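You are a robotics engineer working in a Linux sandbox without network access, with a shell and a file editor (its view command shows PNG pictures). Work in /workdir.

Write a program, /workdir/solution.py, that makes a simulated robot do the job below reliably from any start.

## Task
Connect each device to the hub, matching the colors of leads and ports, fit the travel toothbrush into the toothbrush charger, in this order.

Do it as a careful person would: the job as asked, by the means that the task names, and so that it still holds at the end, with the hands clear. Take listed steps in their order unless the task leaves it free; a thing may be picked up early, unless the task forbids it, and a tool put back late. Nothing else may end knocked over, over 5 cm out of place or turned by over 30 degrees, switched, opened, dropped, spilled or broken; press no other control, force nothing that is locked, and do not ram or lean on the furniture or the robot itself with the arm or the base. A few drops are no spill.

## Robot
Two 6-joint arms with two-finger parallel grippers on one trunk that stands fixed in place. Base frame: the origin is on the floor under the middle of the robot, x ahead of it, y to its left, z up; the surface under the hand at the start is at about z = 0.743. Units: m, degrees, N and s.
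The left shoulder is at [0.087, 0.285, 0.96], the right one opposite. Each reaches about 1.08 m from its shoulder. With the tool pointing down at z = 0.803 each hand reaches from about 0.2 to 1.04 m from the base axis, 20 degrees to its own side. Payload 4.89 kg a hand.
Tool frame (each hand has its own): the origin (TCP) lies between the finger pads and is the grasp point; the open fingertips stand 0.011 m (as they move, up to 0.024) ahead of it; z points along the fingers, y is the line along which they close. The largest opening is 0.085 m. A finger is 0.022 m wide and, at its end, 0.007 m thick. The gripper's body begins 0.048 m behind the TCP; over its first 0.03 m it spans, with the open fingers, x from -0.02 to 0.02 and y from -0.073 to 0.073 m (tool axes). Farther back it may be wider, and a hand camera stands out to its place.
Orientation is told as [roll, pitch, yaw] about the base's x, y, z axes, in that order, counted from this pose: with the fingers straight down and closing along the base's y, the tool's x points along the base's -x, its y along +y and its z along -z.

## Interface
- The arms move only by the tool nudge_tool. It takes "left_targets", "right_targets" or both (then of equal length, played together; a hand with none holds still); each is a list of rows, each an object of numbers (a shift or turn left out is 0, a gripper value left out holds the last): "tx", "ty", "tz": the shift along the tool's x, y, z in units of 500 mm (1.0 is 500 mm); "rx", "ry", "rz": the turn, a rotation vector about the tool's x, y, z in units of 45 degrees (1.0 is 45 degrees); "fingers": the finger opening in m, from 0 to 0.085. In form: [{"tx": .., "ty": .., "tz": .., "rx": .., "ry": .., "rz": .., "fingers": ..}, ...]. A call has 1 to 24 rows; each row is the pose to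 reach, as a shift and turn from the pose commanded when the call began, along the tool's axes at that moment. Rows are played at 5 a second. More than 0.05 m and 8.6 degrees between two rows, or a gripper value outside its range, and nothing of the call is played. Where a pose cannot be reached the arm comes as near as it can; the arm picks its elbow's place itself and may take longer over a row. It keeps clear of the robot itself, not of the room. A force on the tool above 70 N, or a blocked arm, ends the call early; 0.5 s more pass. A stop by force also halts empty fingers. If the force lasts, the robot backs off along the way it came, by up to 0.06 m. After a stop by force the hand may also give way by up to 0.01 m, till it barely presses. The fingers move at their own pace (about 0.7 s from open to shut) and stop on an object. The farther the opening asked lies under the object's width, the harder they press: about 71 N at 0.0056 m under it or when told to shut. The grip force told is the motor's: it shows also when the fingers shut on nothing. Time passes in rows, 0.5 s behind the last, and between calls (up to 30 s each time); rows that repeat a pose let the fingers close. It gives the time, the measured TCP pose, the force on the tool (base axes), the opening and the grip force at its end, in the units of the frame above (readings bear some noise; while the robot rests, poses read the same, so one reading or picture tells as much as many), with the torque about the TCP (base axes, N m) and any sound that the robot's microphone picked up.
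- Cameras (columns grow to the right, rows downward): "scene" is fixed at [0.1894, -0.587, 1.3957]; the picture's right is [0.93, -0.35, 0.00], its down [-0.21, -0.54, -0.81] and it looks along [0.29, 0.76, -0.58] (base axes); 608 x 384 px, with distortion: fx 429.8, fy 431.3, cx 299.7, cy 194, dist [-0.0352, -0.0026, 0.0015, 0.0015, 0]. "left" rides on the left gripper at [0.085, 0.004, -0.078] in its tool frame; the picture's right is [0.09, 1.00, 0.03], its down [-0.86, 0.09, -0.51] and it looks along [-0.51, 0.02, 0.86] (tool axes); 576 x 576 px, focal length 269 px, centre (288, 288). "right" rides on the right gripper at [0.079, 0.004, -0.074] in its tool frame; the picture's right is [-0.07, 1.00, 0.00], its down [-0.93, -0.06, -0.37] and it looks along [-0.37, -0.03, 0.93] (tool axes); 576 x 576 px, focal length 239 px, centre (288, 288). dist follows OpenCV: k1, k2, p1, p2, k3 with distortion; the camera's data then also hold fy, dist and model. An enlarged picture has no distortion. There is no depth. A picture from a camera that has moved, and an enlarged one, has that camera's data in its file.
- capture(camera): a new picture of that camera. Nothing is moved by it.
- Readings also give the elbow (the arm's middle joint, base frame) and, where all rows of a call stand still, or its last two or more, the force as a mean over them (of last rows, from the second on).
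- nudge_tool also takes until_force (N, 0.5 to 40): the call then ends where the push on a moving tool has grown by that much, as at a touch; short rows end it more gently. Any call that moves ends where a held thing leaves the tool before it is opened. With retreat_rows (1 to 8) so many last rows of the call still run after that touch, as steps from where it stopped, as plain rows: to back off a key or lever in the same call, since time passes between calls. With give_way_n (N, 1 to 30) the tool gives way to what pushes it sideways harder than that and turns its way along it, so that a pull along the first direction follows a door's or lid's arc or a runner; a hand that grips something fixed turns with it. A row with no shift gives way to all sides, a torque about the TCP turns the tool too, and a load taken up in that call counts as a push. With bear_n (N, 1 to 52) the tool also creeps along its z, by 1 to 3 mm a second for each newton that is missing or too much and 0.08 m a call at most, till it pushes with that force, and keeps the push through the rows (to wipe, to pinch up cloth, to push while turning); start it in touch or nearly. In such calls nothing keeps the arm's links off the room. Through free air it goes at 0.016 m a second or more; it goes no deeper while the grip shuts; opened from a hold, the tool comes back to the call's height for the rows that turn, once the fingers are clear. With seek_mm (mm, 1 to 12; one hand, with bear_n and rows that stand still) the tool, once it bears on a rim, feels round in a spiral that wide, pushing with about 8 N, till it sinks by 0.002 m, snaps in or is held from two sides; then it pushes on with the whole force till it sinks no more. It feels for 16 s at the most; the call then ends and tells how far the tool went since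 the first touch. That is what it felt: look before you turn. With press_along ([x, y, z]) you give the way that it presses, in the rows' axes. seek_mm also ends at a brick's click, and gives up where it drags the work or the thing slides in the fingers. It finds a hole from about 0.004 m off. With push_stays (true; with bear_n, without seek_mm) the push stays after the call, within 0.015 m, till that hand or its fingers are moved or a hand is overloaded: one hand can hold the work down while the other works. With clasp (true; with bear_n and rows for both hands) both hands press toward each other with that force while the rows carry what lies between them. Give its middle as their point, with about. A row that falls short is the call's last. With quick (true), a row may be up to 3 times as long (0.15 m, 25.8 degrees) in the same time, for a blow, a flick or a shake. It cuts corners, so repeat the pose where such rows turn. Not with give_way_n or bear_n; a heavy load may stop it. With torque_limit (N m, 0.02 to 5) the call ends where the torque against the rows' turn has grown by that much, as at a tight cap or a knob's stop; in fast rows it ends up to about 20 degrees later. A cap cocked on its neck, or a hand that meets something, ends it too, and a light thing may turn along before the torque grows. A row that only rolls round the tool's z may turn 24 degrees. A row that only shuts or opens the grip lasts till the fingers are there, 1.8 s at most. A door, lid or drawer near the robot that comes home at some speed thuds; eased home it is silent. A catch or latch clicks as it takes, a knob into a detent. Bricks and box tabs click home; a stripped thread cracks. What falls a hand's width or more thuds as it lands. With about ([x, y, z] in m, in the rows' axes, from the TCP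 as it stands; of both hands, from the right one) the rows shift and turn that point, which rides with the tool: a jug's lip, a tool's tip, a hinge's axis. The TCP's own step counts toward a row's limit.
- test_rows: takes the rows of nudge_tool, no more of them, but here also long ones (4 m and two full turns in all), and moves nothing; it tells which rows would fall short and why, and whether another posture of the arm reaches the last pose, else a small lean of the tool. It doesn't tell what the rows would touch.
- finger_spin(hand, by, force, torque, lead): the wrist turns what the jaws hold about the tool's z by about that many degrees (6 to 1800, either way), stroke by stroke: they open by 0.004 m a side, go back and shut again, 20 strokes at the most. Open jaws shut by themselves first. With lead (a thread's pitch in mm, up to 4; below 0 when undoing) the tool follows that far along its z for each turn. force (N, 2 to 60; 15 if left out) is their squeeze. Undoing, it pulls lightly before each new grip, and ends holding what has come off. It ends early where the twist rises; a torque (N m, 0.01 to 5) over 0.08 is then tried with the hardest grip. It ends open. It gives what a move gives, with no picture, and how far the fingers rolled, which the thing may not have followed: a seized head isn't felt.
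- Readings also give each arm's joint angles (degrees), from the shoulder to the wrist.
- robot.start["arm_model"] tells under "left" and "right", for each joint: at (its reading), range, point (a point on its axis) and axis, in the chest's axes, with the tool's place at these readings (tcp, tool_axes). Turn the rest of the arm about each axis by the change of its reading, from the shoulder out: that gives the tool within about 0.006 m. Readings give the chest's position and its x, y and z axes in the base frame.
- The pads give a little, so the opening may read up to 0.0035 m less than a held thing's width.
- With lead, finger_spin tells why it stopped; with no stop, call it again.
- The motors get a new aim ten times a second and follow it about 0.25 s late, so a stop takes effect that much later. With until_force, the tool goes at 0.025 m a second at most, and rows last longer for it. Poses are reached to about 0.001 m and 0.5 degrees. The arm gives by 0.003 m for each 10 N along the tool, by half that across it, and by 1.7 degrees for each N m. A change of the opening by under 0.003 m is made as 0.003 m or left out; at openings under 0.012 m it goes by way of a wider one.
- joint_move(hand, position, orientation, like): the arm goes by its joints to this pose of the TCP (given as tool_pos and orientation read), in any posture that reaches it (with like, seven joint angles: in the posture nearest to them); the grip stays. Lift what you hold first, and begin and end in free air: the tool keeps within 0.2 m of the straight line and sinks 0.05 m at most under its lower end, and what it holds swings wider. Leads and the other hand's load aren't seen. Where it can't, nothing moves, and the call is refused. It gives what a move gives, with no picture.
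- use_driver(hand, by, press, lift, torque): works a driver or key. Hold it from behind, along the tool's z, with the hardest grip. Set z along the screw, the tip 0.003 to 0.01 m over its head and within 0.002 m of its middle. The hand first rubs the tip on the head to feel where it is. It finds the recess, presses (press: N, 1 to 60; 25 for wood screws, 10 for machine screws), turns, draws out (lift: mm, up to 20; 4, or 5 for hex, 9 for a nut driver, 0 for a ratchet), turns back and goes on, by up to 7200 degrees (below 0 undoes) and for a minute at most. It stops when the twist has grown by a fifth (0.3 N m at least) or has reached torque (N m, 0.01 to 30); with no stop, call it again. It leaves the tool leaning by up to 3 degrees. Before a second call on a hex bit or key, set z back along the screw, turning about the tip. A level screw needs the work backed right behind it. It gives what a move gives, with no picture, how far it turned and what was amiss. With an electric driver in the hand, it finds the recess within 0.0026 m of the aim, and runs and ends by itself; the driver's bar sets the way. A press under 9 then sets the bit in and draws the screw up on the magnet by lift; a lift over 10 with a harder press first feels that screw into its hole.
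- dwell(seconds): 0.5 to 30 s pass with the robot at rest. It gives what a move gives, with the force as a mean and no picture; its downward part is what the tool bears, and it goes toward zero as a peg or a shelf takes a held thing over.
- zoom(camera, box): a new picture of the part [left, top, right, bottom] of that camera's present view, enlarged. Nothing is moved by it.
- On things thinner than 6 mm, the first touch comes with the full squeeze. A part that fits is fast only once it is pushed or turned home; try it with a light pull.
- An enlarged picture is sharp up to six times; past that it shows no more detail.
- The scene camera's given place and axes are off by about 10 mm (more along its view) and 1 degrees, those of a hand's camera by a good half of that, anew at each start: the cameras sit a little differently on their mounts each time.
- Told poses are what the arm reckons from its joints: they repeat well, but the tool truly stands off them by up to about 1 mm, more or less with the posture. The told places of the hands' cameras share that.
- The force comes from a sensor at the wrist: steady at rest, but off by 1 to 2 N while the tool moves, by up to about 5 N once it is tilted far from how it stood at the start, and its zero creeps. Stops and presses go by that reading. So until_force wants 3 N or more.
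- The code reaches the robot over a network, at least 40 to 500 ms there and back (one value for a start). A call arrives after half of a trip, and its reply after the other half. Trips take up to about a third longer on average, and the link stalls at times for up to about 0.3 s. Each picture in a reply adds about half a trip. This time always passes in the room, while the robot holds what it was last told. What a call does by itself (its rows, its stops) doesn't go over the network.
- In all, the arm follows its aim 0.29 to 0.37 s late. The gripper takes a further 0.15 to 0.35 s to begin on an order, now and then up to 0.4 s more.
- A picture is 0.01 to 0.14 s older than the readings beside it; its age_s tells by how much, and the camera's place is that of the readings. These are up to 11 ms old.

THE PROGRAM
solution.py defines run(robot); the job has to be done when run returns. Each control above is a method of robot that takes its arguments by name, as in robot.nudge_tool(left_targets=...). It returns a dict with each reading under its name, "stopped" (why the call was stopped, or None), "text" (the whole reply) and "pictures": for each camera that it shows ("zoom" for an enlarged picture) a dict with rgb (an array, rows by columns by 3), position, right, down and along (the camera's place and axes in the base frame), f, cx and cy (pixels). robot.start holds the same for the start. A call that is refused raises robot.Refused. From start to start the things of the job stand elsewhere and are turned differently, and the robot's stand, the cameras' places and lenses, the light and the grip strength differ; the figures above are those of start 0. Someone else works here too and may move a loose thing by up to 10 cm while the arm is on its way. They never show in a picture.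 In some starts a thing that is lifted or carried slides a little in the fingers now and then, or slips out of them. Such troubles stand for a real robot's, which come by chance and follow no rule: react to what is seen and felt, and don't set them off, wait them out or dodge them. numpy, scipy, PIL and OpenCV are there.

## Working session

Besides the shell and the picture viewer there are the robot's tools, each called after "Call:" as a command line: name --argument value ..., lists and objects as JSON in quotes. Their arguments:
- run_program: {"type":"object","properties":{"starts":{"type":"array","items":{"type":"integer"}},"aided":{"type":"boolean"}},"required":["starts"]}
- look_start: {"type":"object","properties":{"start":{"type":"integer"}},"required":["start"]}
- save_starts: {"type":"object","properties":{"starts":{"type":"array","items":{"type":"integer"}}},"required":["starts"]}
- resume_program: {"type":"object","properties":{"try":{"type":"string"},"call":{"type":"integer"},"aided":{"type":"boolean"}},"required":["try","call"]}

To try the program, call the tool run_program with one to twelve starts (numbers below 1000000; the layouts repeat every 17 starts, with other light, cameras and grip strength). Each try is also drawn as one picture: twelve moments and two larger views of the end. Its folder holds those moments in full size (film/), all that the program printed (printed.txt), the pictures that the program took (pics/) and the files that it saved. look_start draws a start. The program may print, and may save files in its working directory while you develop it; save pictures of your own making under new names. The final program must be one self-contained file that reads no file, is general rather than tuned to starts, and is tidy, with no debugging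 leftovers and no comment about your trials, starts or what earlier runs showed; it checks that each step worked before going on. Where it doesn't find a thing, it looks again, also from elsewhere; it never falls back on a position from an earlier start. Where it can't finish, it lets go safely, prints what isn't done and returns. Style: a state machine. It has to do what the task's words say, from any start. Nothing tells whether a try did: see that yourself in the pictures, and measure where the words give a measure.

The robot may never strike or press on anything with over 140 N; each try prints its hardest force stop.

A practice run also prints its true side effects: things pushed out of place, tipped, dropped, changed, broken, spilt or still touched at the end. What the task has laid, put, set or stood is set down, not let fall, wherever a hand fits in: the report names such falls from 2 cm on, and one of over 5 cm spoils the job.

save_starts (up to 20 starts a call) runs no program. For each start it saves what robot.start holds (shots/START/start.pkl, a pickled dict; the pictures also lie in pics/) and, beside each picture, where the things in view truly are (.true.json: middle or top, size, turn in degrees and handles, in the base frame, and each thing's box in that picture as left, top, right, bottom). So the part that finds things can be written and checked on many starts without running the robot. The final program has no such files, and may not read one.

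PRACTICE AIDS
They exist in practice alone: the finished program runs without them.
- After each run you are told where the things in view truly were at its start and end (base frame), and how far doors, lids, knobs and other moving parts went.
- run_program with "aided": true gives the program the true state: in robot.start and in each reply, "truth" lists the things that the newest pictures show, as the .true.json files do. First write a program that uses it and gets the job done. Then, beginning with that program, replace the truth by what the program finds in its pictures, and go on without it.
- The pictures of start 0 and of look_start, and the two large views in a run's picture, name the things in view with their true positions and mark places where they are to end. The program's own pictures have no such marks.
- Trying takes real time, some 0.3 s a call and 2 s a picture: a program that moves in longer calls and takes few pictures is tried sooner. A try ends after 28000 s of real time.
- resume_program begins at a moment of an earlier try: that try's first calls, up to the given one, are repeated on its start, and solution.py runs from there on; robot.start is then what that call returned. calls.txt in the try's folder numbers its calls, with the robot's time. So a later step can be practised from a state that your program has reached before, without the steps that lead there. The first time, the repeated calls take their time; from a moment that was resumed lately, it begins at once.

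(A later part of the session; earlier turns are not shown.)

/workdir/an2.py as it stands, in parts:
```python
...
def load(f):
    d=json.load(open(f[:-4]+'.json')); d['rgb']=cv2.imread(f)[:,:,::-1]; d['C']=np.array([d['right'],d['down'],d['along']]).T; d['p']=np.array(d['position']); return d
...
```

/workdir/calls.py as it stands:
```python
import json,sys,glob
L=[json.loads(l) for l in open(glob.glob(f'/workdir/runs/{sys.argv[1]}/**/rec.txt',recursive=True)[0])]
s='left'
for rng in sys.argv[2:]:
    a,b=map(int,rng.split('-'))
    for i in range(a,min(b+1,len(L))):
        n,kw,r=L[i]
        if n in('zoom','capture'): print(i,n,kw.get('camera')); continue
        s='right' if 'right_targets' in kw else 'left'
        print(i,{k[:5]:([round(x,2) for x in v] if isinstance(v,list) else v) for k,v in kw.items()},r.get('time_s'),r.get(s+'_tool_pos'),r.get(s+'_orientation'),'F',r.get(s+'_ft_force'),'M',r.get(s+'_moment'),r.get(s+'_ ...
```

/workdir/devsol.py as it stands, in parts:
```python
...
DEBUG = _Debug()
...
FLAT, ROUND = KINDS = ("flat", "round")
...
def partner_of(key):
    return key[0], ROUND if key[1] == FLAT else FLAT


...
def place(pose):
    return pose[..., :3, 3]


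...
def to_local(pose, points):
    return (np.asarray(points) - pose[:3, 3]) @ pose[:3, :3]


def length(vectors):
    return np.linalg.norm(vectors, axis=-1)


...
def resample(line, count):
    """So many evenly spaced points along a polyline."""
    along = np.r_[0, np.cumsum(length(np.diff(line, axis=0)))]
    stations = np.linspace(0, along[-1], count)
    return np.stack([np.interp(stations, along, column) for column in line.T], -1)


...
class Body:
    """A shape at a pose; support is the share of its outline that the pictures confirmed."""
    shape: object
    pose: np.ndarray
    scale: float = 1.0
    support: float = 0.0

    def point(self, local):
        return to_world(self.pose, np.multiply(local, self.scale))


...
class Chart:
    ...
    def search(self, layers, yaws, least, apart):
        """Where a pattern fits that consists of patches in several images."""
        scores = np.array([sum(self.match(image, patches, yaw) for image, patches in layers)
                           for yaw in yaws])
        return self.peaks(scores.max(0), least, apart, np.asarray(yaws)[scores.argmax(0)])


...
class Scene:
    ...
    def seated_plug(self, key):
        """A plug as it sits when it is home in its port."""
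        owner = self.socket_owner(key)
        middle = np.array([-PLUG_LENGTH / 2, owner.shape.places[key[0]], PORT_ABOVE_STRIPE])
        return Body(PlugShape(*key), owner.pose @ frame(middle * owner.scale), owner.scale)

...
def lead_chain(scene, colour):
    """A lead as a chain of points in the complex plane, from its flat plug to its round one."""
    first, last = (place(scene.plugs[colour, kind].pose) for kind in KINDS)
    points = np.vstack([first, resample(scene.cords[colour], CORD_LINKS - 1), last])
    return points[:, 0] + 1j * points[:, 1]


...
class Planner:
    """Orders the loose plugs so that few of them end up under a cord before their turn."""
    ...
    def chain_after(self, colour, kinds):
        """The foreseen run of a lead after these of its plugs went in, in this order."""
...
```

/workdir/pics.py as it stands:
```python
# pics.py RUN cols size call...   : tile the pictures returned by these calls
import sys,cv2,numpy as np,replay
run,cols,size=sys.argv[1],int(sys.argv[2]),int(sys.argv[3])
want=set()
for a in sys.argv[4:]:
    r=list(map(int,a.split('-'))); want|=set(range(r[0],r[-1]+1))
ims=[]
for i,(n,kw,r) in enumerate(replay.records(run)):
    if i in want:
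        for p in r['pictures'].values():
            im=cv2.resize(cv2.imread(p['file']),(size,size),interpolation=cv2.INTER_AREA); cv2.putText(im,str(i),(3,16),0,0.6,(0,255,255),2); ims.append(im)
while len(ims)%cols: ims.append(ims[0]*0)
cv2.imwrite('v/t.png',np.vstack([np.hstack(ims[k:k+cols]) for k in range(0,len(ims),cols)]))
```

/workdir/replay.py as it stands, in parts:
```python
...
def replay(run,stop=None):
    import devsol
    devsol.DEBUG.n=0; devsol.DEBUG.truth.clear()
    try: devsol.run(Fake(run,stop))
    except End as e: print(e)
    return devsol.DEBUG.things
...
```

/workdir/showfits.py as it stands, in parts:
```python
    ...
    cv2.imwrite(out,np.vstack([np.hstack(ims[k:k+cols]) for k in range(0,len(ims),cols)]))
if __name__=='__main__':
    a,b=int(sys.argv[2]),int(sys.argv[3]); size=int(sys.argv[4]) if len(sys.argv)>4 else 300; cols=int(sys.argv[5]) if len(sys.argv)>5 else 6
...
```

```bash
cd /workdir && cat > sb <<'E'
#!/bin/bash
# sb RUN [before] [max]: context of each setback
./lg $1 0 9999 'survey|miss|brush|== ' | grep -m${3:-20} -B${2:-6} SETBACK
E
chmod +x sb; ./sb 014_start0 5; echo; ./sb 014_start3 5; echo; ./sb 014_start16 7;  ./lg 014_start16 0 999 | grep -A14 SETBACK | tail -9
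```

```text
[145] grip right [-10.4,0.0,23.5] [-0.0,25.7,0.0] open 0.02393 direct True cost 14.82 gap 0.07901
[148] hover [-0.3,-0.3,0.3] [-0.2,1.0,0.2] 0.8518
[150] closed 0.013 for 0.01193 force [-1.5,0.1,3.3] [0.8,0.2,1.3] [0.3,0.1,0.0]
[150] carry route (0) gap 0.01871
[152]    >> stopped in row 1 (right hand): force
[152] !! SETBACK CARRY_PLUG the right hand was stopped in row 1 (right hand): force
[152] carry route (0) gap 0.07247
[153]    >> stopped in row 12 (right hand): force
[153] !! SETBACK LAY_PLUG the right hand was stopped in row 12 (right hand): force
--
[277] port (green flat) [0.2,0.1,-0.1] [-0.3,0.5,-0.0] 0.9343 home ERR [0.2,0.1,-0.8] 1
[288] inspect (blue round) <[528.4,45.6,749.2] [-32.6,-0.2,0.9] sc 0.922 sup 0.92> ERR [0.4,0.6,0.2] 0
[288] grip right [-37.2,0.0,21.8] [0.0,25.2,-0.0] open 0.02399 direct False cost 15.17 gap 0.09983
[291] hover [-0.0,-0.3,0.3] [-0.4,0.1,-0.0] 0.5504
[293] closed 0.0025 for 0.0075 force [1.6,0.3,3.3] [1.1,1.1,0.7] [-0.0,0.4,0.3]
[294] !! SETBACK PICK_PLUG the fingers did not close on the thing alone
--
[335] port (orange round) [0.5,-0.1,0.0] [0.4,0.3,-0.3] 0.9524 home ERR [-0.0,0.7,-0.8] -0
[337] port (green round) [0.1,-0.4,0.0] [0.4,0.3,-0.1] 0.9559 home ERR [0.2,0.9,-0.8] -0
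[339] port (orange flat) [0.1,0.2,-0.0] [-0.7,0.2,-0.0] 0.8794 home ERR [0.3,0.6,-0.8] 1
[341] port (green flat) [-0.1,-0.3,-0.1] [1.2,0.6,-0.1] 0.9507 home ERR [1.2,1.1,0.2] -1 tilt 91
[343] port (blue flat) [-1.6,1.7,-0.1] [-5.5,1.3,0.0] 0.9233 home ERR [2.1,-1.3,0.2] 6 tilt 92
[343] !! SETBACK CHECK_PORTS the blue flat plug has come out of its port

[145] inspect (orange round) <[410.8,-138.1,736.3] [-41.5,0.1,0.9] sc 0.964 sup 0.82> ERR [0.8,-0.1,-0.7] -0
[145] grip left [-19.9,0.0,20.0] [0.0,44.9,0.0] open 0.02454 direct True cost 4.5 gap 0.02566
[148] hover [1.0,0.3,0.1] [-0.1,0.1,0.4] 0.9787
[150] closed 0.0123 for 0.01254 force [-1.0,-0.5,-0.9] [-0.2,-0.3,-0.3] [-0.2,0.0,0.0]
[150] carry route (4) gap -0.004581
[150] !! SETBACK CARRY_PLUG there is no clear way for the plug

[204] carry route (0) gap 0.01982
[207] regauge [0.4,-0.2,0.1] [-0.3,1.1,0.1] 0.8516
[209]    >> stopped in row 9 (left hand): force
[210]    >> heard: snap
[210]    pushed [-1.0955,-0.4414,0.8489] [-17.2,1.3,3.2]
[211]    pushed [-1.0821,-0.5568,0.4877] [-0.9,0.8,2.1]
[215] port (green round) [-1.0,-0.1,0.1] [0.5,-0.5,-0.3] 0.9397 home ERR [2.3,0.5,-0.5] -0 tilt 89
[215] !! SETBACK PUSH_PLUG the green round plug does not sit right in its port
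[233] inspect (orange round) <[428.7,-372.1,737.4] [-62.7,-0.2,1.3] sc 1.022 sup 0.80> ERR [1.7,-0.1,-0.6] 0
[233] grip right [-10.2,-0.0,21.9] [0.0,25.2,-0.0] open 0.02528 direct True cost 0 gap 0.06027
[236] hover [-0.4,-0.5,0.4] [-0.3,0.5,0.2] 0.9733
[238] closed 0.0133 for 0.01328 force [1.2,-0.2,0.4] [-0.6,1.0,-0.7] [-0.1,-0.1,0.1]
[238] carry route (0) gap 0.02047
[242] regauge [-0.3,0.2,0.2] [0.1,0.8,-0.0] 0.7715
[244]    >> stopped in row 12 (right hand): force
[245]    >> heard: snap
[245]    pushed [0.1504,0.016,0.3449] [-24.5,-7.2,5.5]
```

```bash
cd /workdir && grep -ah 'port (' runs/014_start*/log.txt | python3 -c "
import sys,re,numpy as np
R=[]
for l in sys.stdin:
    m=re.search(r'port \((\w+) (\w+)\) \[([^\]]+)\] ylr \[([^\]]+)\] ([\d.e-]+) home ERR \[([^\]]+)\]',l)
    R.append([eval(m[3])[0],eval(m[3])[1],eval(m[4])[0],float(m[5]),*eval(m[6])])
R=np.array(R); print(len(R)); print(np.round(np.percentile(R,[0,2,5,25,50,75,95,100],axis=0),2))"
grep -a 'port (green round)' runs/014_start16/log.txt | cut -c1-150;  ./lg 014_start16 250 999 'survey|miss|brush' | grep -A16 'PICK_PLUG (green round)'; python3 calls.py 014_start16 208-213; grep -ah -A2 'heard: snap' runs/014_start*/log.txt | grep -a pushed | awk '{print $4,$7}' | tr -d '[,' | paste - - | awk '{printf "%.1f/%.0f>%.1f  ", $1,$2,$3}'
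```

```text
248
[[-1.6  -0.8  -5.5   0.84 -0.7  -2.1  -2.  ]
 [-0.71 -0.6  -1.11  0.85 -0.5  -1.1  -1.6 ]
 [-0.4  -0.5  -1.    0.86 -0.26 -1.1  -1.4 ]
 [ 0.   -0.3  -0.2   0.91 -0.   -0.6  -0.92]
 [ 0.2  -0.1   0.    0.94  0.3   0.1  -0.4 ]
 [ 0.4   0.1   0.32  0.95  1.    0.7  -0.1 ]
 [ 0.6   0.3   0.9   0.96  2.    1.1   0.2 ]
 [ 0.8   1.7   1.5   0.97  3.6   1.4   1.1 ]]
[215 502s] port (green round) [-1.0, -0.1, 0.1] ylr [0.5, -0.5, -0.3] 0.9397 home ERR [2.3, 0.5, -0.5] -0 tilt 89
[276 660s] port (green round) [0.1, -0.0, 0.1] ylr [-0.1, -0.1, -0.4] 0.9427 home ERR [1.3, 0.5, -0.5] -0 tilt 90
[285 677s] port (green round) [-0.2, -0.1, 0.1] ylr [-0.1, -0.3, -0.5] 0.952 home ERR [1.3, 0.5, -0.5] -0 tilt 90
[327 802s] port (green round) [-0.1, 0.2, 0.1] ylr [-0.0, 0.0, -0.5] 0.9404 home ERR [1.3, 0.5, -0.5] -0 tilt 90
[255] == PICK_PLUG (green round)
[261] inspect (green round) <[504.7,119.5,758.5] [-1.6,-0.2,0.2] sc 1.015 sup 0.95> ERR [0.7,0.5,0.5] 0
[261] grip left [-10.2,-0.0,21.3] [0.0,25.2,0.0] open 0.02519 direct True cost 0 gap 0.01097
[264] hover [0.1,0.1,-0.4] [0.1,1.2,-0.1] 0.9104
[266] closed 0.0133 for 0.01319 force [-0.7,-0.2,-0.1] [-0.1,-0.1,0.1] [0.2,0.0,0.2]
[268]    >> stopped in row 4 (left hand): force
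[269]    pushed [-0.4705,0.3131,1.1899] [-23.9,1.6,6.3]
[270]    pushed [-0.4512,0.1557,1.4026] [-40.8,1.7,8.3]
[271]    pushed [-0.4356,0.1119,1.4174] [-51.6,5.1,10.9]
[272]    pushed [-0.4208,-0.1403,0.851] [-0.6,0.2,2.3]
[276] port (green round) [0.1,-0.0,0.1] [-0.1,-0.1,-0.4] 0.9427 home ERR [1.3,0.5,-0.5] -0
[281] == CHECK_PORTS 
[283] port (orange round) [0.3,-0.1,0.1] [0.4,0.1,-0.4] 0.9349 home ERR [0.6,0.5,-0.1] -0
[285] port (green round) [-0.2,-0.1,0.1] [-0.1,-0.3,-0.5] 0.952 home ERR [1.3,0.5,-0.5] -0
[288] port (orange flat) [0.3,-0.1,-0.0] [-0.8,0.6,0.0] 0.8451 home ERR [1.6,-0.1,1.1] 1 tilt 91
[290] port (green flat) [0.1,-0.0,-0.1] [-1.2,0.6,0.0] 0.9091 home ERR [1.8,0.7,0.1] 1
[292] port (blue flat) [0.3,0.3,-0.1] [-0.9,0.6,0.0] 0.8619 home ERR [2.0,-0.5,0.1] 1
208 {'left_': 5, 'until': 25.0} 487.6 [0.482, 0.1205, 0.7794] [-0.5, -24.1, -1.6] F [-0.2, 0.3, -0.1] M [-0.03, -0.01, 0.01] 0.0133 
209 {'left_': 16, 'until': 8.0} 490.3 [0.4885, 0.1205, 0.779] [-0.4, -24.2, -1.5] F [-1.9, 0.0, -0.6] M [0.0, -0.11, 0.01] 0.0133 stopped in row 9 (left hand): the force on the tool changed by as much as was asked; the commanded pose now li
210 {'left_': 6, 'bear_': 25.0, 'press': [-0.91, -0.01, 0.41]} 492.4 [0.4955, 0.1197, 0.7805] [-0.3, -23.7, -1.6] F [-17.2, 1.3, 3.2] M [-0.05, 0.03, 0.01] 0.0133 heard: snap
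211 {'left_': 6, 'bear_': 1.0, 'press': [-0.92, -0.01, 0.4]} 494.5 [0.4952, 0.1196, 0.78] [-0.4, -24.5, -1.4] F [-0.9, 0.8, 2.1] M [-0.03, -0.26, 0.02] 0.0133 
212 {'left_': 2} 496.3 [0.4951, 0.1196, 0.7791] [-0.4, -24.5, -1.4] F [-0.7, 0.1, -0.3] M [-0.01, -0.1, 0.02] 0.0248 
213 {'left_': 13} 500.0 [0.4832, 0.1198, 0.9918] [-0.4, -24.5, -1.4] F [-0.6, 0.9, -0.9] M [-0.11, -0.11, -0.06] 0.0248 
0.1/-24>0.1  0.9/-1>2.5  2.6/-2>0.5  0.6/1>1.0  0.9/2>0.3  0.4/1>1.2  1.2/-3>0.6  1.9/-26>1.9  0.4/-25>0.4  1.6/-25>1.7  1.4/0>0.8  0.8/-0>0.2  0.1/-1>-0.9  -0.3/-1>0.7  0.8/-3>1.2  1.2/-3>1.2  1.3/-2>-0.1  0.3/-1>0.0  -0.0/-1>1.9  2.1/-0>0.4  0.9/1>-0.3  0.1/-3>0.4  0.4/1>1.8  1.8/-3>0.3  0.3/-2>1.6  1.6/-0>1.1  1.1/-1>0.4  0.4/0>1.0  1.0/-2>1.1  1.3/-2>0.9  0.8/-2>1.4  1.5/-2>0.3  0.3/2>-0.4  0.5/-2>0.4  0.3/-2>0.2  0.2/1>0.4  0.3/-1>0.7  0.8/-1>0.1  0.2/0>0.8  0.8/-1>-0.7  -0.7/0>-0.0  0.0/-0>0.8  0.8/-2>-0.1  0.6/-1>-1.1  -1.1/-1>0.2  0.1/-2>-0.2  0.6/-4>0.5  1.3/-1>1.0  0.0/-40>0.1  0.1/-19>0.2  0.7/-24>0.7  1.1/-24>1.1  0.4/-26>0.5  1.3/-25>1.4  0.1/-0>-0.9  0.5/-24>0.6  0.2/-10>0.2  -1.0/-26>-1.0  -0.0/-1>0.3  0.3/-3>0.8  0.8/-0>-0.0  -0.1/-3>-0.3  -0.3/-1>-0.8  -0.8/-3>0.8  0.8/-1>0.0  
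```

```bash
cd /workdir && ./lg 014_start0 80 440 'hover|closed|route|regauge|pushed|>>|miss|port|brush|inspect' | grep -E 'PICK|grip' | cut -c1-130 | paste - - | sed 's/== PICK_//' | cut -c1-150; python3 pics.py 014_start0 4 350 106-109 136-148 163-168 278-291
```

```text
[90] BRUSH 	[90] grip right [-8.7,0.0,6.8] [0.0,52.0,0.0] open 0.05449 direct True cost 0 gap 0.01311
[112] PLUG (blue flat)	[118] grip left [-10.3,0.0,21.9] [-0.0,25.3,-0.0] open 0.02766 direct True cost 0 gap 0.02423
[139] PLUG (blue round)	[145] grip right [-10.4,0.0,23.5] [-0.0,25.7,0.0] open 0.02393 direct True cost 14.82 gap 0.07901
[169] PLUG (green round)	[175] grip left [-10.2,0.0,21.8] [-0.0,25.2,0.0] open 0.02405 direct True cost 0 gap 0.08635
[195] PLUG (orange flat)	[202] grip left [-10.0,-0.0,21.9] [-0.0,24.7,0.0] open 0.02773 direct True cost 0 gap 0.01523
[224] PLUG (orange round)	[231] grip left [-10.2,0.0,21.9] [-0.0,25.3,0.0] open 0.02412 direct True cost 0 gap 0.03218
[255] PLUG (green flat)	[261] grip left [-10.2,-0.0,21.9] [0.0,25.1,0.0] open 0.02771 direct True cost 0 gap 0.004433
[282] PLUG (blue round)	[288] grip right [-37.2,0.0,21.8] [0.0,25.2,-0.0] open 0.02399 direct False cost 15.17 gap 0.09983
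[294] !! SETBACK PICK_PLUG the fingers did not close on the thing alone	[306] PLUG (blue round)
[312] grip right [-8.3,0.0,21.9] [0.0,25.4,0.0] open 0.01798 direct True cost 8.1 gap 0.07448	[355] PLUG (blue flat)
[362] grip left [-9.5,-0.0,22.2] [-0.0,23.3,0.0] open 0.02769 direct True cost 0 gap 0.009185	[396] BRUSH 
[396] grip right [-8.7,0.0,6.8] [0.0,52.0,0.0] open 0.05444 direct True cost 0.25 gap 0.00959	
```

View /workdir/v/t.png

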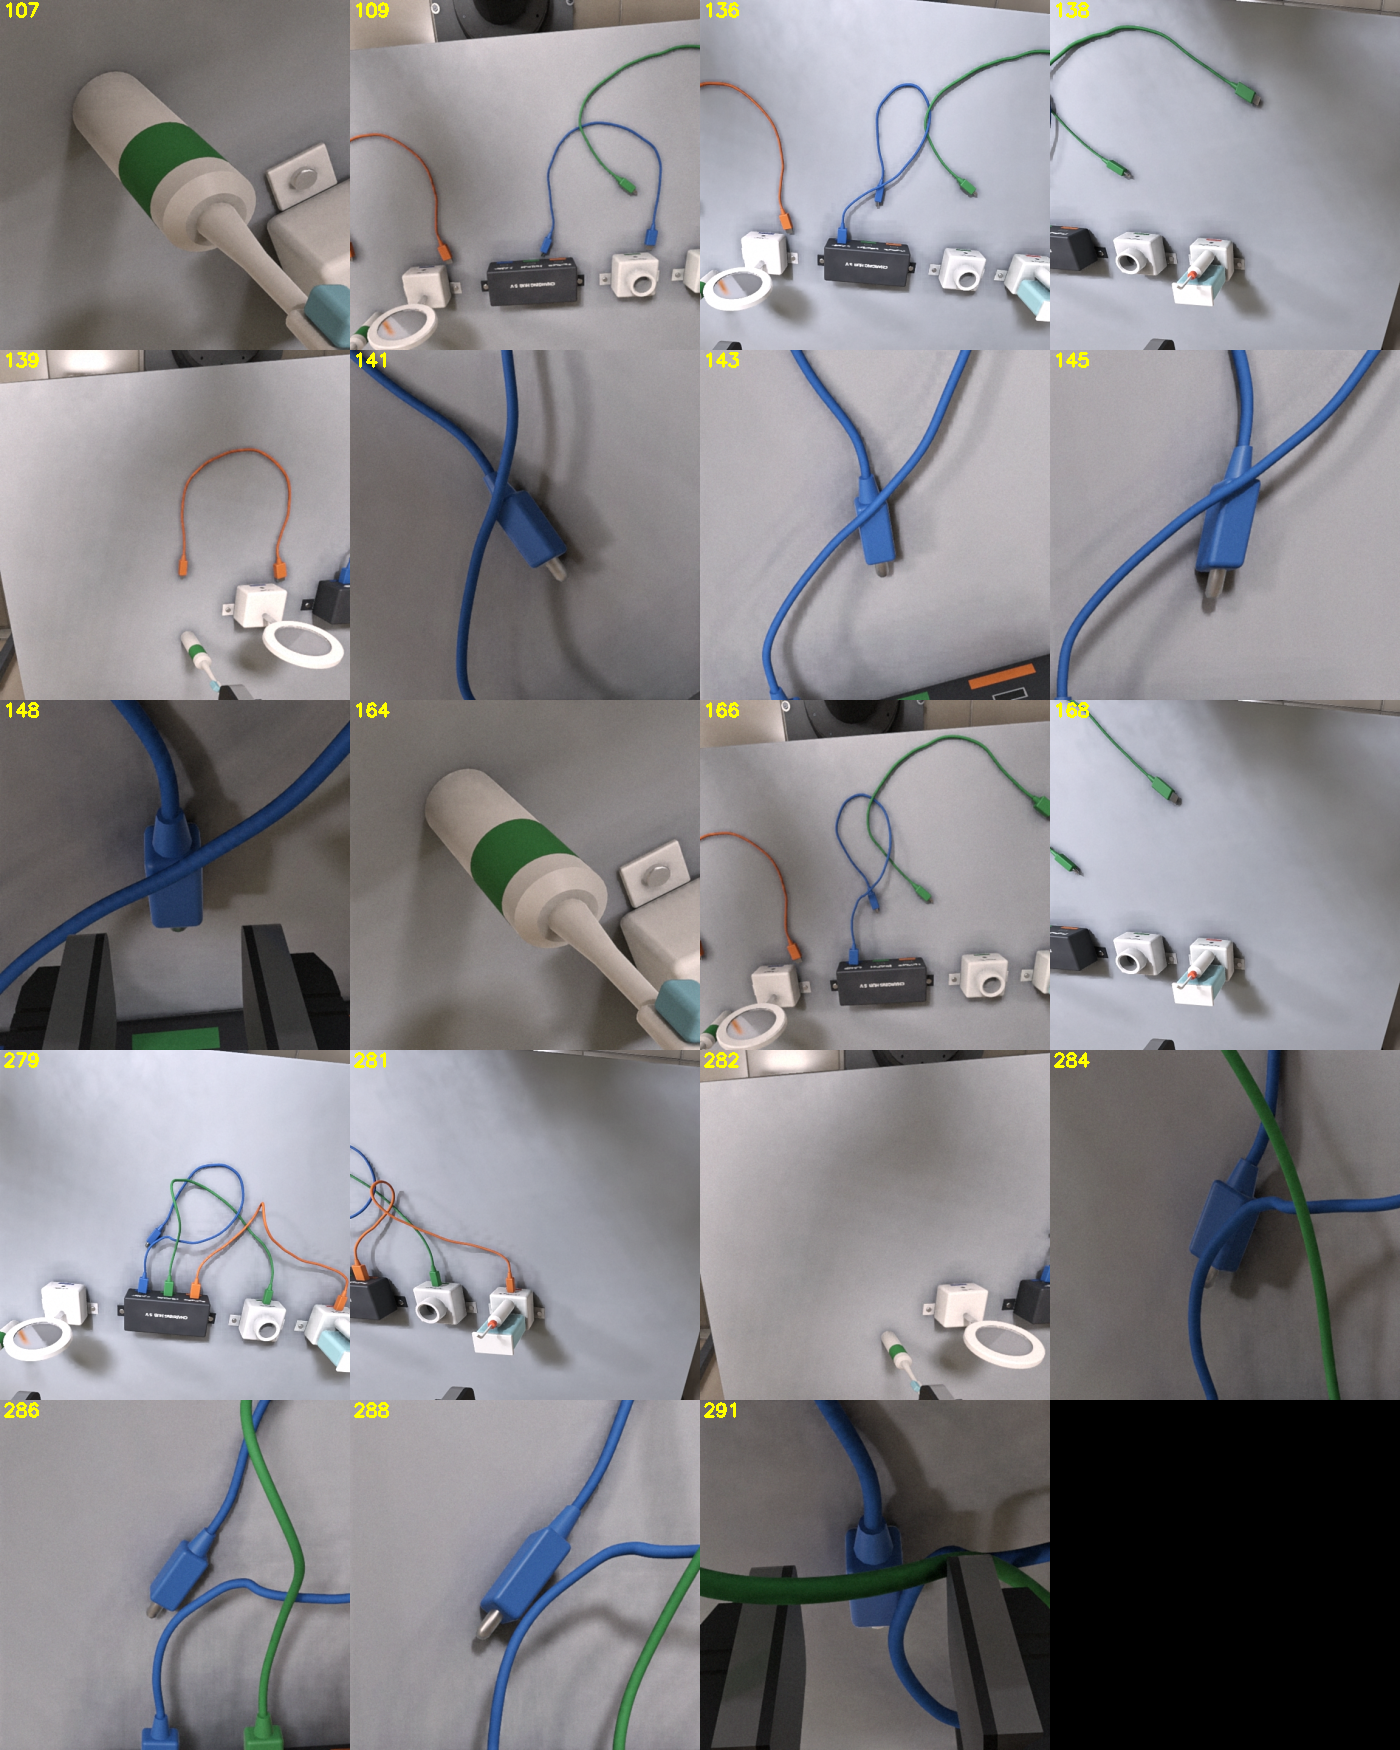

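```bash
cd /workdir && mkdir -p dump && cp devsol.py runs/devsol_014.py && cat > dump.py <<'E'
import sys,pickle,copy,os,importlib.util,numpy as np
run=sys.argv[1]
spec=importlib.util.spec_from_file_location('devsol',f'runs/devsol_{run[:3]}.py'); D=importlib.util.module_from_spec(spec); sys.modules['devsol']=D; spec.loader.exec_module(D)
import replay
out=[]
def hands():
    hs=[]
    for h in D.DEBUG.things['pilot'].hands:
        c=copy.copy(h); c.robot=None; c.reply={k:v for k,v in h.reply.items() if k not in('pictures','truth')}; hs.append(copy.deepcopy(c))
    return hs
D.DEBUG.survey=lambda scene,views: out.append(('survey',D.DEBUG.n,copy.deepcopy(scene),hands()))
w=D.DEBUG.watch
def watch(**k):
    w(**k)
    if 'clutter' in k: out.append(('inspect',D.DEBUG.n,D.DEBUG.things['job'].key,k['plug'],k['clutter']))
D.DEBUG.watch=watch; D.DEBUG.out=open(os.devnull,'w')
replay.replay(run); pickle.dump(out,open(f'dump/{run}.pkl','wb')); print(run,len(out),D.DEBUG.n)
E
(ls runs | grep 014_ | OMP_NUM_THREADS=1 xargs -P2 -n1 python3 dump.py > /tmp/dump.txt 2>&1 &) ; ./sb 014_start14 4 1; ./sb 014_start7 6; grep -ah -A3 -i 'test' runs/00[3-7]*/printed.txt | head -8 | cut -c1-400
```

```text
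[255] inspect (green flat) <[310.7,419.6,748.3] [35.4,0.0,0.5] sc 0.974 sup 0.87> ERR [0.7,0.6,0.3] 0
[255] grip right [-6.2,0.0,21.2] [0.0,15.0,0.0] open 0.02856 direct True cost 3 gap 0.01793
[257]    >> right hand out of reach,approached as far as the arm can: row 21 (row 21: the arm would meet the other arm; short by 0.033 m and 1.0 degrees)
[258]    >> right hand out of reach,approached as far as the arm can: row 1 (row 1: the arm would meet the other arm; short by 0.027 m and 0.0 degrees)
[258] !! SETBACK PICK_PLUG the right hand fell short of its goal
[121] carry route (0) gap 0.02002
[124] regauge [-0.1,-0.5,-0.4] [0.1,0.5,0.1] 0.9067
[126]    >> heard: snap
[126]    >> stopped in row 15 (right hand): force
[127]    pushed [-0.9487,-0.332,-0.3157] [-1.1,0.4,0.0]
[131] port (orange flat) [-1.3,-0.0,-0.0] [0.1,0.6,-0.0] 0.9415 home ERR [2.8,-0.1,-0.2] 0 tilt 89
[131] !! SETBACK PUSH_PLUG the orange flat plug does not sit right in its port
[148] inspect (blue round) <[651.9,-181.6,739.1] [-16.6,-0.1,1.9] sc 0.980 sup 0.89> ERR [1.9,-0.6,0.1] 0
[148] grip right [-37.2,0.0,21.5] [0.0,25.1,0.0] open 0.02475 direct False cost 14 gap 0.01023
[151] hover [0.3,-0.3,-0.4] [-0.3,0.6,0.2] 0.785
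[153] closed 0.0024 for 0.0075 force [0.2,0.6,1.5] [-0.4,0.0,0.6] [-0.1,-0.2,0.1]
[154] !! SETBACK PICK_PLUG the fingers did not close on the thing alone
--
[181]    pushed [1.18,0.21,-1.54] [-1.1,1.7,1.0]
[185] port (orange flat) [-0.1,-0.0,-0.0] [0.1,0.9,0.1] 0.8535 home ERR [1.8,-0.1,0.8] 0 tilt 91
[196] inspect (blue round) <[652.0,-180.6,738.9] [-13.6,-0.3,91.3] sc 0.979 sup 0.89> ERR [2.0,-0.6,-0.1] 0
[196] grip right [-37.3,0.0,21.3] [-0.0,25.3,-0.0] open 0.02472 direct False cost 14 gap 0.01127
[199] hover [0.7,-0.2,-0.2] [-0.2,1.1,0.3] 0.8325
[201] closed 0.0019 for 0.0075 force [0.0,0.8,1.2] [0.7,0.3,0.3] [0.2,0.0,-0.0]
[202] !! SETBACK PICK_PLUG the fingers did not close on the thing alone
--
[232]    pushed [0.5845,-0.6853,0.3398] [-3.4,1.1,1.8]
[236] port (green flat) [-0.2,-0.1,-0.1] [-0.2,0.0,0.1] 0.9513 home ERR [1.7,-0.6,-0.2] 0 tilt 89
[247] inspect (blue round) <[652.6,-180.3,739.7] [-11.8,0.2,-1.7] sc 0.976 sup 0.81> ERR [1.6,-1.3,0.7] 0
[247] grip right [-37.1,0.0,21.7] [-0.0,24.8,-0.0] open 0.02468 direct False cost 14 gap 0.01133
[250] hover [0.3,0.1,-0.7] [-0.1,0.7,0.2] 0.9202
[252] closed 0.0017 for 0.0075 force [-0.4,0.1,1.3] [0.8,-0.2,0.1] [-0.4,-0.3,0.1]
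[253] !! SETBACK PICK_PLUG the fingers did not close on the thing alone
--
[307] regauge [-0.4,-0.6,0.3] [-0.1,0.7,-0.0] 0.5148
[309]    >> stopped in row 12 (right hand): force
[310]    >> heard: snap
[310]    pushed [-0.9748,0.0606,-0.074] [-25.6,1.7,4.3]
[311]    pushed [-1.0179,0.054,-0.2698] [-1.4,2.2,1.0]
[315] port (blue flat) [-1.3,1.7,-0.0] [-5.4,-0.2,0.6] 0.95 home ERR [3.6,-2.1,-1.2] 5 tilt 86
[315] !! SETBACK PUSH_PLUG the blue flat plug does not sit right in its port
--
[337]    >> stopped in row 4 (right hand): force
[338]    pushed [0.0607,0.2387,0.3468] [-25.4,2.2,6.5]
[339]    pushed [0.0621,0.2937,0.5475] [-40.2,2.2,8.6]
[340]    pushed [0.0112,0.3036,0.6687] [-52.1,4.6,10.5]
[341]    pushed [-0.8177,-0.1411,-0.186] [-0.6,0.9,3.4]
[345] port (blue flat) [-0.8,0.4,-0.1] [-1.5,1.8,0.2] 0.9146 home ERR [2.6,-1.1,0.8] 1 tilt 91
[345] !! SETBACK PUSH_PLUG the blue flat plug does not sit right in its port
[360] inspect (blue flat) <[633.7,-130.4,757.7] [-7.1,2.1,1.1] sc 0.968 sup 0.93> ERR [1.7,-0.4,0.7] -0 tilt 91
[360] grip right [-36.2,0.0,26.5] [0.0,22.9,0.0] open 0.02845 direct False cost 17.55 gap 0.03668
[363] hover [-0.4,-0.3,0.1] [-0.3,-0.7,0.0] 0.9198
[365] closed 0.0012 for 0.0075 force [-1.0,0.6,1.2] [0.1,0.3,-0.2] [-0.0,-0.1,-0.0]
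[366] !! SETBACK PICK_PLUG the fingers did not close on the thing alone
[384] inspect (blue round) <[649.3,-179.5,739.2] [-4.6,1.2,87.9] sc 0.974 sup 0.86> ERR [1.3,-0.5,0.2] -1
[384] grip right [-22.5,0.0,20.4] [-0.0,43.8,0.0] open 0.01866 direct True cost 7.5 gap 0.005516
[387] hover [0.0,0.1,-0.3] [0.6,-0.7,-0.1] 0.968
[389] closed 0.0127 for 0.01266 force [-0.7,1.3,1.2] [0.2,-0.7,-0.2] [-0.3,-0.1,-0.1]
[389] carry route (1) gap 0.007673
[392] regauge [-0.3,-0.1,-1.7] [0.1,-4.7,-0.0] 0.2458
[392] !! SETBACK CARRY_PLUG the thing has shifted too far in the fingers
```

```bash
cd /workdir && ./lg 014_start0 362 380 'survey|miss|brush|==|hover|inspect|grip' ; python3 calls.py 014_start7 306-313 336-343; grep -a 'port (blue flat' runs/014_start7/log.txt | cut -c1-150; python3 pics.py 014_start7 4 330 144-151 290-307 315 324 345 387-392
```

```text
[367] closed 0.0155 for 0.01569 force [-0.4,-2.4,0.6] [-0.1,-0.3,-0.2] [0.3,0.3,-0.1]
[369]    >> stopped in row 6 (left hand): force
[370]    pushed [0.2235,0.0893,0.5748] [-27.0,0.6,5.3]
[371]    pushed [0.1774,-0.0553,0.7818] [-42.2,1.9,8.3]
[372]    pushed [0.1152,-0.1768,0.921] [-51.9,1.2,10.3]
[373]    pushed [0.3305,-0.2733,0.2521] [-0.4,-0.1,2.8]
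[377] port (blue flat) [0.3,0.1,-0.1] [0.1,0.3,-0.2] 0.9311 home ERR [1.1,0.7,-0.8] -0
306 {'right': 15, 'until': 5.0} 650.3 [0.5982, -0.1276, 0.7804] [-0.3, -35.3, -5.7] F [-0.3, 1.4, 1.0] M [-0.14, 0.11, -0.09] 0.0163 
307 zoom right
308 {'right': 4, 'until': 25.0} 652.0 [0.5989, -0.127, 0.7794] [0.1, -34.9, -5.9] F [-0.6, 1.5, 1.1] M [-0.13, 0.08, -0.08] 0.0163 
309 {'right': 16, 'until': 8.0} 655.0 [0.6102, -0.1279, 0.7802] [0.2, -34.5, -6.4] F [1.7, 1.1, 0.7] M [-0.1, 0.04, -0.06] 0.0163 stopped in row 12 (right hand): the force on the tool changed by as much as was asked; the commanded pose now 
310 {'right': 6, 'bear_': 25.0, 'press': [-0.82, 0.01, 0.57]} 657.0 [0.6134, -0.1285, 0.7803] [0.0, -33.7, -5.8] F [-25.6, 1.7, 4.3] M [-0.12, 0.37, -0.02] 0.0163 heard: snap
311 {'right': 6, 'bear_': 1.0, 'press': [-0.83, -0.0, 0.55]} 658.9 [0.613, -0.1284, 0.7798] [0.2, -34.6, -6.3] F [-1.4, 2.2, 1.0] M [-0.18, 0.13, -0.12] 0.0163 
312 {'right': 2} 660.4 [0.6131, -0.1286, 0.7798] [0.2, -34.6, -6.3] F [-0.2, 1.1, 0.6] M [-0.14, 0.12, -0.1] 0.0293 
313 {'right': 14} 664.0 [0.5959, -0.127, 0.9922] [0.2, -34.6, -6.3] F [-0.6, 1.2, 0.4] M [-0.1, 0.02, -0.08] 0.0293 
336 {'right': 13, 'until': 25.0} 708.5 [0.6198, -0.1299, 0.7781] [0.3, -27.9, -6.0] F [-2.9, 2.9, 2.6] M [-0.05, 0.18, -0.04] 0.0163 
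337 {'right': 6, 'until': 8.0} 709.9 [0.6199, -0.1298, 0.7782] [-0.1, -27.7, -5.8] F [-0.5, 1.6, 1.2] M [-0.01, 0.17, -0.04] 0.0163 stopped in row 4 (right hand): the force on the tool changed by as much as was asked; the commanded pose now l
338 {'right': 6, 'bear_': 25.0, 'press': [-0.89, -0.0, 0.46]} 711.8 [0.6221, -0.1296, 0.7785] [-0.4, -26.8, -5.9] F [-25.4, 2.2, 6.5] M [-0.14, 0.56, -0.22] 0.0163 
339 {'right': 6, 'bear_': 40.0, 'press': [-0.89, 0.0, 0.45]} 713.7 [0.6223, -0.1295, 0.7788] [-0.6, -26.3, -5.8] F [-40.2, 2.2, 8.6] M [-0.17, 0.67, -0.2] 0.0163 
340 {'right': 6, 'bear_': 52.0, 'press': [-0.9, 0.0, 0.44]} 715.6 [0.6224, -0.1295, 0.779] [-0.6, -25.9, -5.8] F [-52.1, 4.6, 10.5] M [-0.12, 0.73, -0.25] 0.0163 
341 {'right': 6, 'bear_': 1.0, 'press': [-0.9, 0.0, 0.44]} 717.5 [0.6207, -0.1299, 0.7777] [-0.2, -28.1, -6.0] F [-0.6, 0.9, 3.4] M [-0.12, 0.05, -0.1] 0.0163 
342 {'right': 2} 719.0 [0.6207, -0.1298, 0.7768] [-0.2, -28.1, -6.0] F [0.0, 0.9, 0.3] M [-0.17, 0.07, -0.07] 0.0283 
343 {'right': 13} 722.5 [0.6073, -0.1283, 0.9918] [-0.1, -28.1, -6.0] F [-0.5, 1.2, 0.6] M [-0.14, 0.03, -0.08] 0.0283 
[315 666s] port (blue flat) [-1.3, 1.7, -0.0] ylr [-5.4, -0.2, 0.6] 0.95 home ERR [3.6, -2.1, -1.2] 5 tilt 86
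[345 725s] port (blue flat) [-0.8, 0.4, -0.1] ylr [-1.5, 1.8, 0.2] 0.9146 home ERR [2.6, -1.1, 0.8] 1 tilt 91
[420 893s] port (blue flat) [-0.5, 0.3, -0.1] ylr [-0.3, 1.8, 0.2] 0.9187 home ERR [2.6, -1.1, 0.8] 0 tilt 92
[461 972s] port (blue flat) [-0.4, 0.4, -0.1] ylr [-1.0, 1.8, 0.3] 0.9405 home ERR [2.6, -1.1, 0.8] 1 tilt 91
[504 1092s] port (blue flat) [-0.3, 0.1, -0.1] ylr [-1.0, 2.0, 0.1] 0.9423 home ERR [2.6, -1.1, 0.8] 1 tilt 91
```

View /workdir/v/t.png

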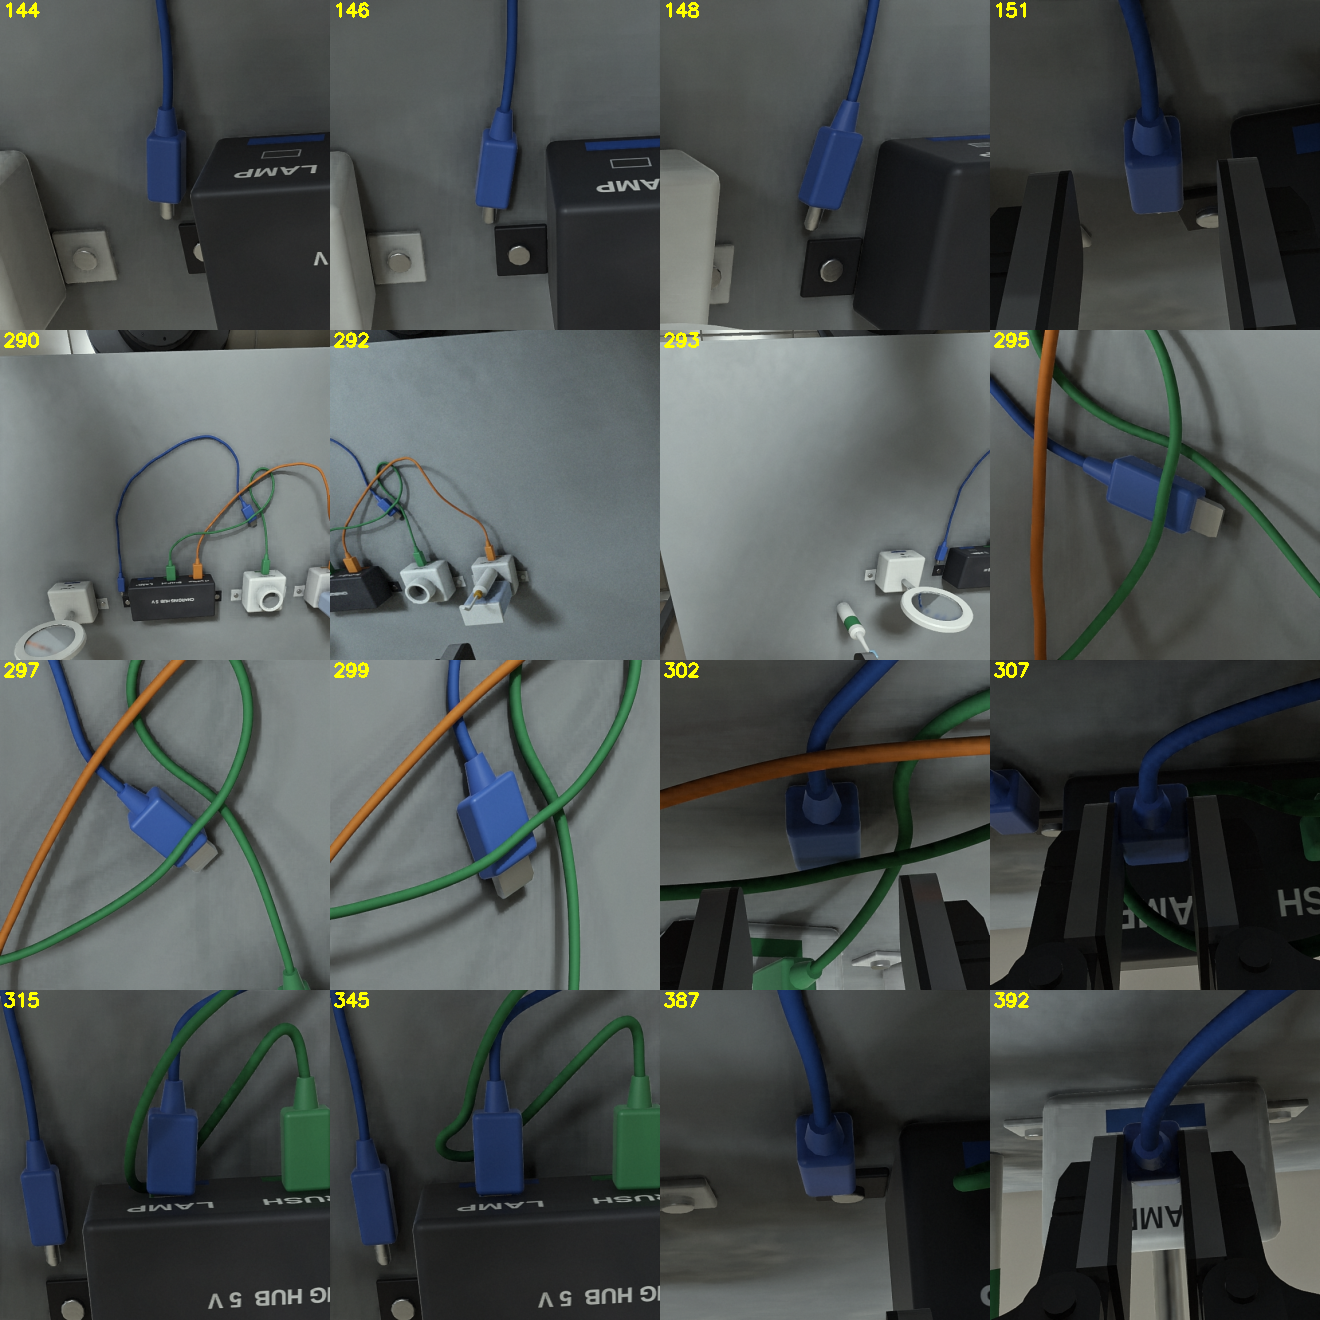

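```bash
cd /workdir && sleep 420; cat /tmp/dump.txt; cat > tune.py <<'E'
import pickle,glob,sys,numpy as np,cv2,devsol
from devsol import *
def transitions():
    T=[]
    for f in sorted(glob.glob('dump/*.pkl')):
        S=[e for e in pickle.load(open(f,'rb')) if e[0]=='survey']
        for a,b in zip(S,S[1:]):
            new=b[2].seated-a[2].seated
            if len(new)!=1: continue
            key=next(iter(new)); A,B=a[2],b[2]
            if key[0] not in A.cords or key[0] not in B.cords: continue
            if length(place(A.plugs[key].pose)-place(A.seated_plug(key).pose))<0.03: continue
            T.append((f[5:-4],a[1],key,A,B))
    return T
def predict(A,key): return Planner(A).chain_after(key[0],key[1:])
def errs(T):
    E=[]
    for run,n,key,A,B in T:
        p=predict(A,key); o=lead_chain(B,key[0])
        if key[1]==ROUND: p,o=p[::-1],o[::-1]
        P,O=[resample(np.c_[c.real,c.imag],120) for c in (p,o)]
        E.append((partner_of(key) in A.seated,cKDTree(O).query(P)[0].mean(),abs(p[-1]-o[-1]),abs(np.angle((p[-1]-p[-2])/(o[-1]-o[-2]),deg=True))))
    return np.array(E)
def draw(T,out='v/t.png',cols=6,W=240,H=150):
    ims=[]
    for run,n,key,A,B in T:
        im=np.full((H,W,3),255,np.uint8); k=W/0.9
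        def px(c):
            l=to_local(A.row,np.c_[c.real,c.imag,0*c.real]); return np.round(np.c_[W/2-l[:,1]*k,22-l[:,0]*k]*8).astype(np.int32)
        cv2.line(im,(0,22),(W,22),(200,200,200)); cv2.rectangle(im,(0,0),(W,H),(0,0,0))
        for c,col in ((lead_chain(A,key[0]),(170,170,170)),(lead_chain(B,key[0]),(0,140,0)),(predict(A,key),(0,0,255))):
            cv2.polylines(im,[px(c)],False,col,1,cv2.LINE_AA,3); cv2.circle(im,tuple(px(c)[0 if key[1]==FLAT else -1].tolist()),20,col,-1,cv2.LINE_AA,3)
        cv2.putText(im,f"{run[9:]} {key[0][0]}{key[1][0]}",(3,12),0,0.4,(0,0,0)); ims.append(im)
    while len(ims)%cols: ims.append(ims[0]*0)
    cv2.imwrite(out,np.vstack([np.hstack(ims[k:k+cols]) for k in range(0,len(ims),cols)]))
if __name__=='__main__':
    T=transitions(); print(len(T))
    for st in (0.01,0.03,0.06,0.12,0.25):
        for dr in (1.5,4,8):
            devsol.CORD_STIFFNESS=st; devsol.PLUG_DRAG=dr
            E=errs(T); f=E[E[:,0]==0]; a=E[E[:,0]==1]
            print(st,dr,'free',np.round(f[:,1:].mean(0)*(1e3,1e3,1),1),np.round(np.median(f[:,1:],0)*(1e3,1e3,1),1),'anch',round(a[:,1].mean()*1e3,1))
E
```

```text
014_start1 15 333
CARRY_PLUG: the right hand was stopped in row 1 (right hand): the force on the tool changed by as much as was asked; the commanded pose now lies on the row's line, as far along as the tool got
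LAY_PLUG: the right hand was stopped in row 12 (right hand): the force on the tool changed by as much as was asked; the commanded pose now lies on the row's line, as far along as the tool got
PICK_PLUG: the fingers did not close on the thing alone
CHECK_PORTS: the blue flat plug has come out of its port
014_start0 22 438
014_start11 14 310
SEAT_BRUSH: the right hand was stopped in row 3 (right hand): the held thing left the tool; the commanded pose is now the measured one
PICK_BRUSH: there is no room for a grip
PICK_BRUSH: there is no room for a grip
PICK_BRUSH: there is no room for a grip
PICK_BRUSH: there is no room for a grip
PICK_BRUSH: there is no room for a grip
PICK_BRUSH: there is no room for a grip
PICK_BRUSH: there is no room for a grip
PICK_BRUSH: there is no room for a grip
Not done: the toothbrush is not in its charger.
014_start10 23 518
PICK_PLUG: the left hand cannot get a view of [ 0.72 -0.22  0.76]
014_start12 16 353
014_start13 14 307
PUSH_PLUG: the green round plug does not sit right in its port
014_start16 16 336
PICK_PLUG: the right hand fell short of its goal
PICK_PLUG: the right hand fell short of its goal
PICK_PLUG: the right hand fell short of its goal
PICK_PLUG: the right hand fell short of its goal
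PICK_PLUG: the right hand fell short of its goal
PICK_PLUG: the right hand fell short of its goal
PICK_PLUG: the right hand fell short of its goal
PICK_PLUG: the right hand fell short of its goal
CHOOSE: no loose plug can be found and taken
CHOOSE: no loose plug can be found and taken
CHOOSE: no loose plug can be found and taken
CHOOSE: no loose plug can be found and taken
CHOOSE: no loose plug can be found and taken
CHOOSE: no loose plug can be found and taken
CHOOSE: no loose plug can be found and taken
CHOOSE: no loose plug can be found and taken
Not done: the green flat plug is not in its port.
Not done: the toothbrush is not in its charger.
014_start14 36 511
CARRY_PLUG: there is no clear way for the plug
014_start3 16 323
PICK_PLUG: the left hand cannot get a view of [ 0.7  -0.26  0.75]
PICK_PLUG: the left hand cannot get a view of [ 0.7  -0.26  0.75]
PICK_PLUG: the left hand cannot get a view of [ 0.7  -0.26  0.75]
PICK_PLUG: the left hand cannot get a view of [ 0.7  -0.26  0.75]
PICK_PLUG: the left hand cannot get a view of [ 0.7  -0.26  0.75]
PICK_PLUG: the left hand cannot get a view of [ 0.7  -0.26  0.75]
PICK_PLUG: the left hand cannot get a view of [ 0.7  -0.26  0.75]
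PICK_PLUG: the left hand cannot get a view of [ 0.7  -0.26  0.75]
CHOOSE: no loose plug can be found and taken
CHOOSE: no loose plug can be found and taken
CHOOSE: no loose plug can be found and taken
CHOOSE: no loose plug can be found and taken
CHOOSE: no loose plug can be found and taken
CHOOSE: no loose plug can be found and taken
CHOOSE: no loose plug can be found and taken
CHOOSE: no loose plug can be found and taken
Not done: the orange round plug is not in its port.
Not done: the toothbrush is not in its charger.
014_start5 27 455
PUSH_PLUG: the orange flat plug does not sit right in its port
PICK_PLUG: the fingers did not close on the thing alone
PICK_PLUG: the fingers did not close on the thing alone
PICK_PLUG: the fingers did not close on the thing alone
PUSH_PLUG: the blue flat plug does not sit right in its port
PUSH_PLUG: the blue flat plug does not sit right in its port
PICK_PLUG: the fingers did not close on the thing alone
CARRY_PLUG: the thing has shifted too far in the fingers
014_start7 30 506
```

```bash
cd /workdir && sleep 40; OMP_NUM_THREADS=1 python3 tune.py; python3 -c "
from tune import *
T=[t for t in transitions() if partner_of(t[2]) not in t[3].seated]; draw(T)"
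```

```text
67
0.01 1.5 free [21.8 83.1 30.4] [22.9 82.2 24.8] anch 26.5
0.01 4 free [21.9 83.3 30.1] [23.  83.1 23.3] anch 26.5
0.01 8 free [22.1 83.7 29.9] [23.1 83.7 21.4] anch 26.5
0.03 1.5 free [17.7 57.7 28.9] [16.1 53.3 27.1] anch 29.5
0.03 4 free [17.8 58.5 29.2] [16.1 54.7 25.8] anch 29.5
0.03 8 free [18.  59.  29.3] [16.1 55.4 23.7] anch 29.5
0.06 1.5 free [15.3 34.5 26.2] [13.6 34.6 27.6] anch 26.6
0.06 4 free [15.5 35.8 27.2] [13.6 36.5 26.4] anch 26.6
0.06 8 free [15.6 36.5 27.8] [13.6 37.2 23.8] anch 26.6
0.12 1.5 free [16.1 18.4 22.8] [13.9 10.3 14.8] anch 24.2
0.12 4 free [16.2 19.3 22.2] [13.6 10.9 18.2] anch 24.2
0.12 8 free [16.4 20.2 23.2] [13.6 11.2 19. ] anch 24.2
0.25 1.5 free [18.  24.6 18.6] [15.1  6.1 12.9] anch 22.6
0.25 4 free [18.3 20.9 19.6] [15.8  4.5 11. ] anch 22.6
0.25 8 free [18.7 18.6 21.5] [15.7  4.3 11.9] anch 22.6
```

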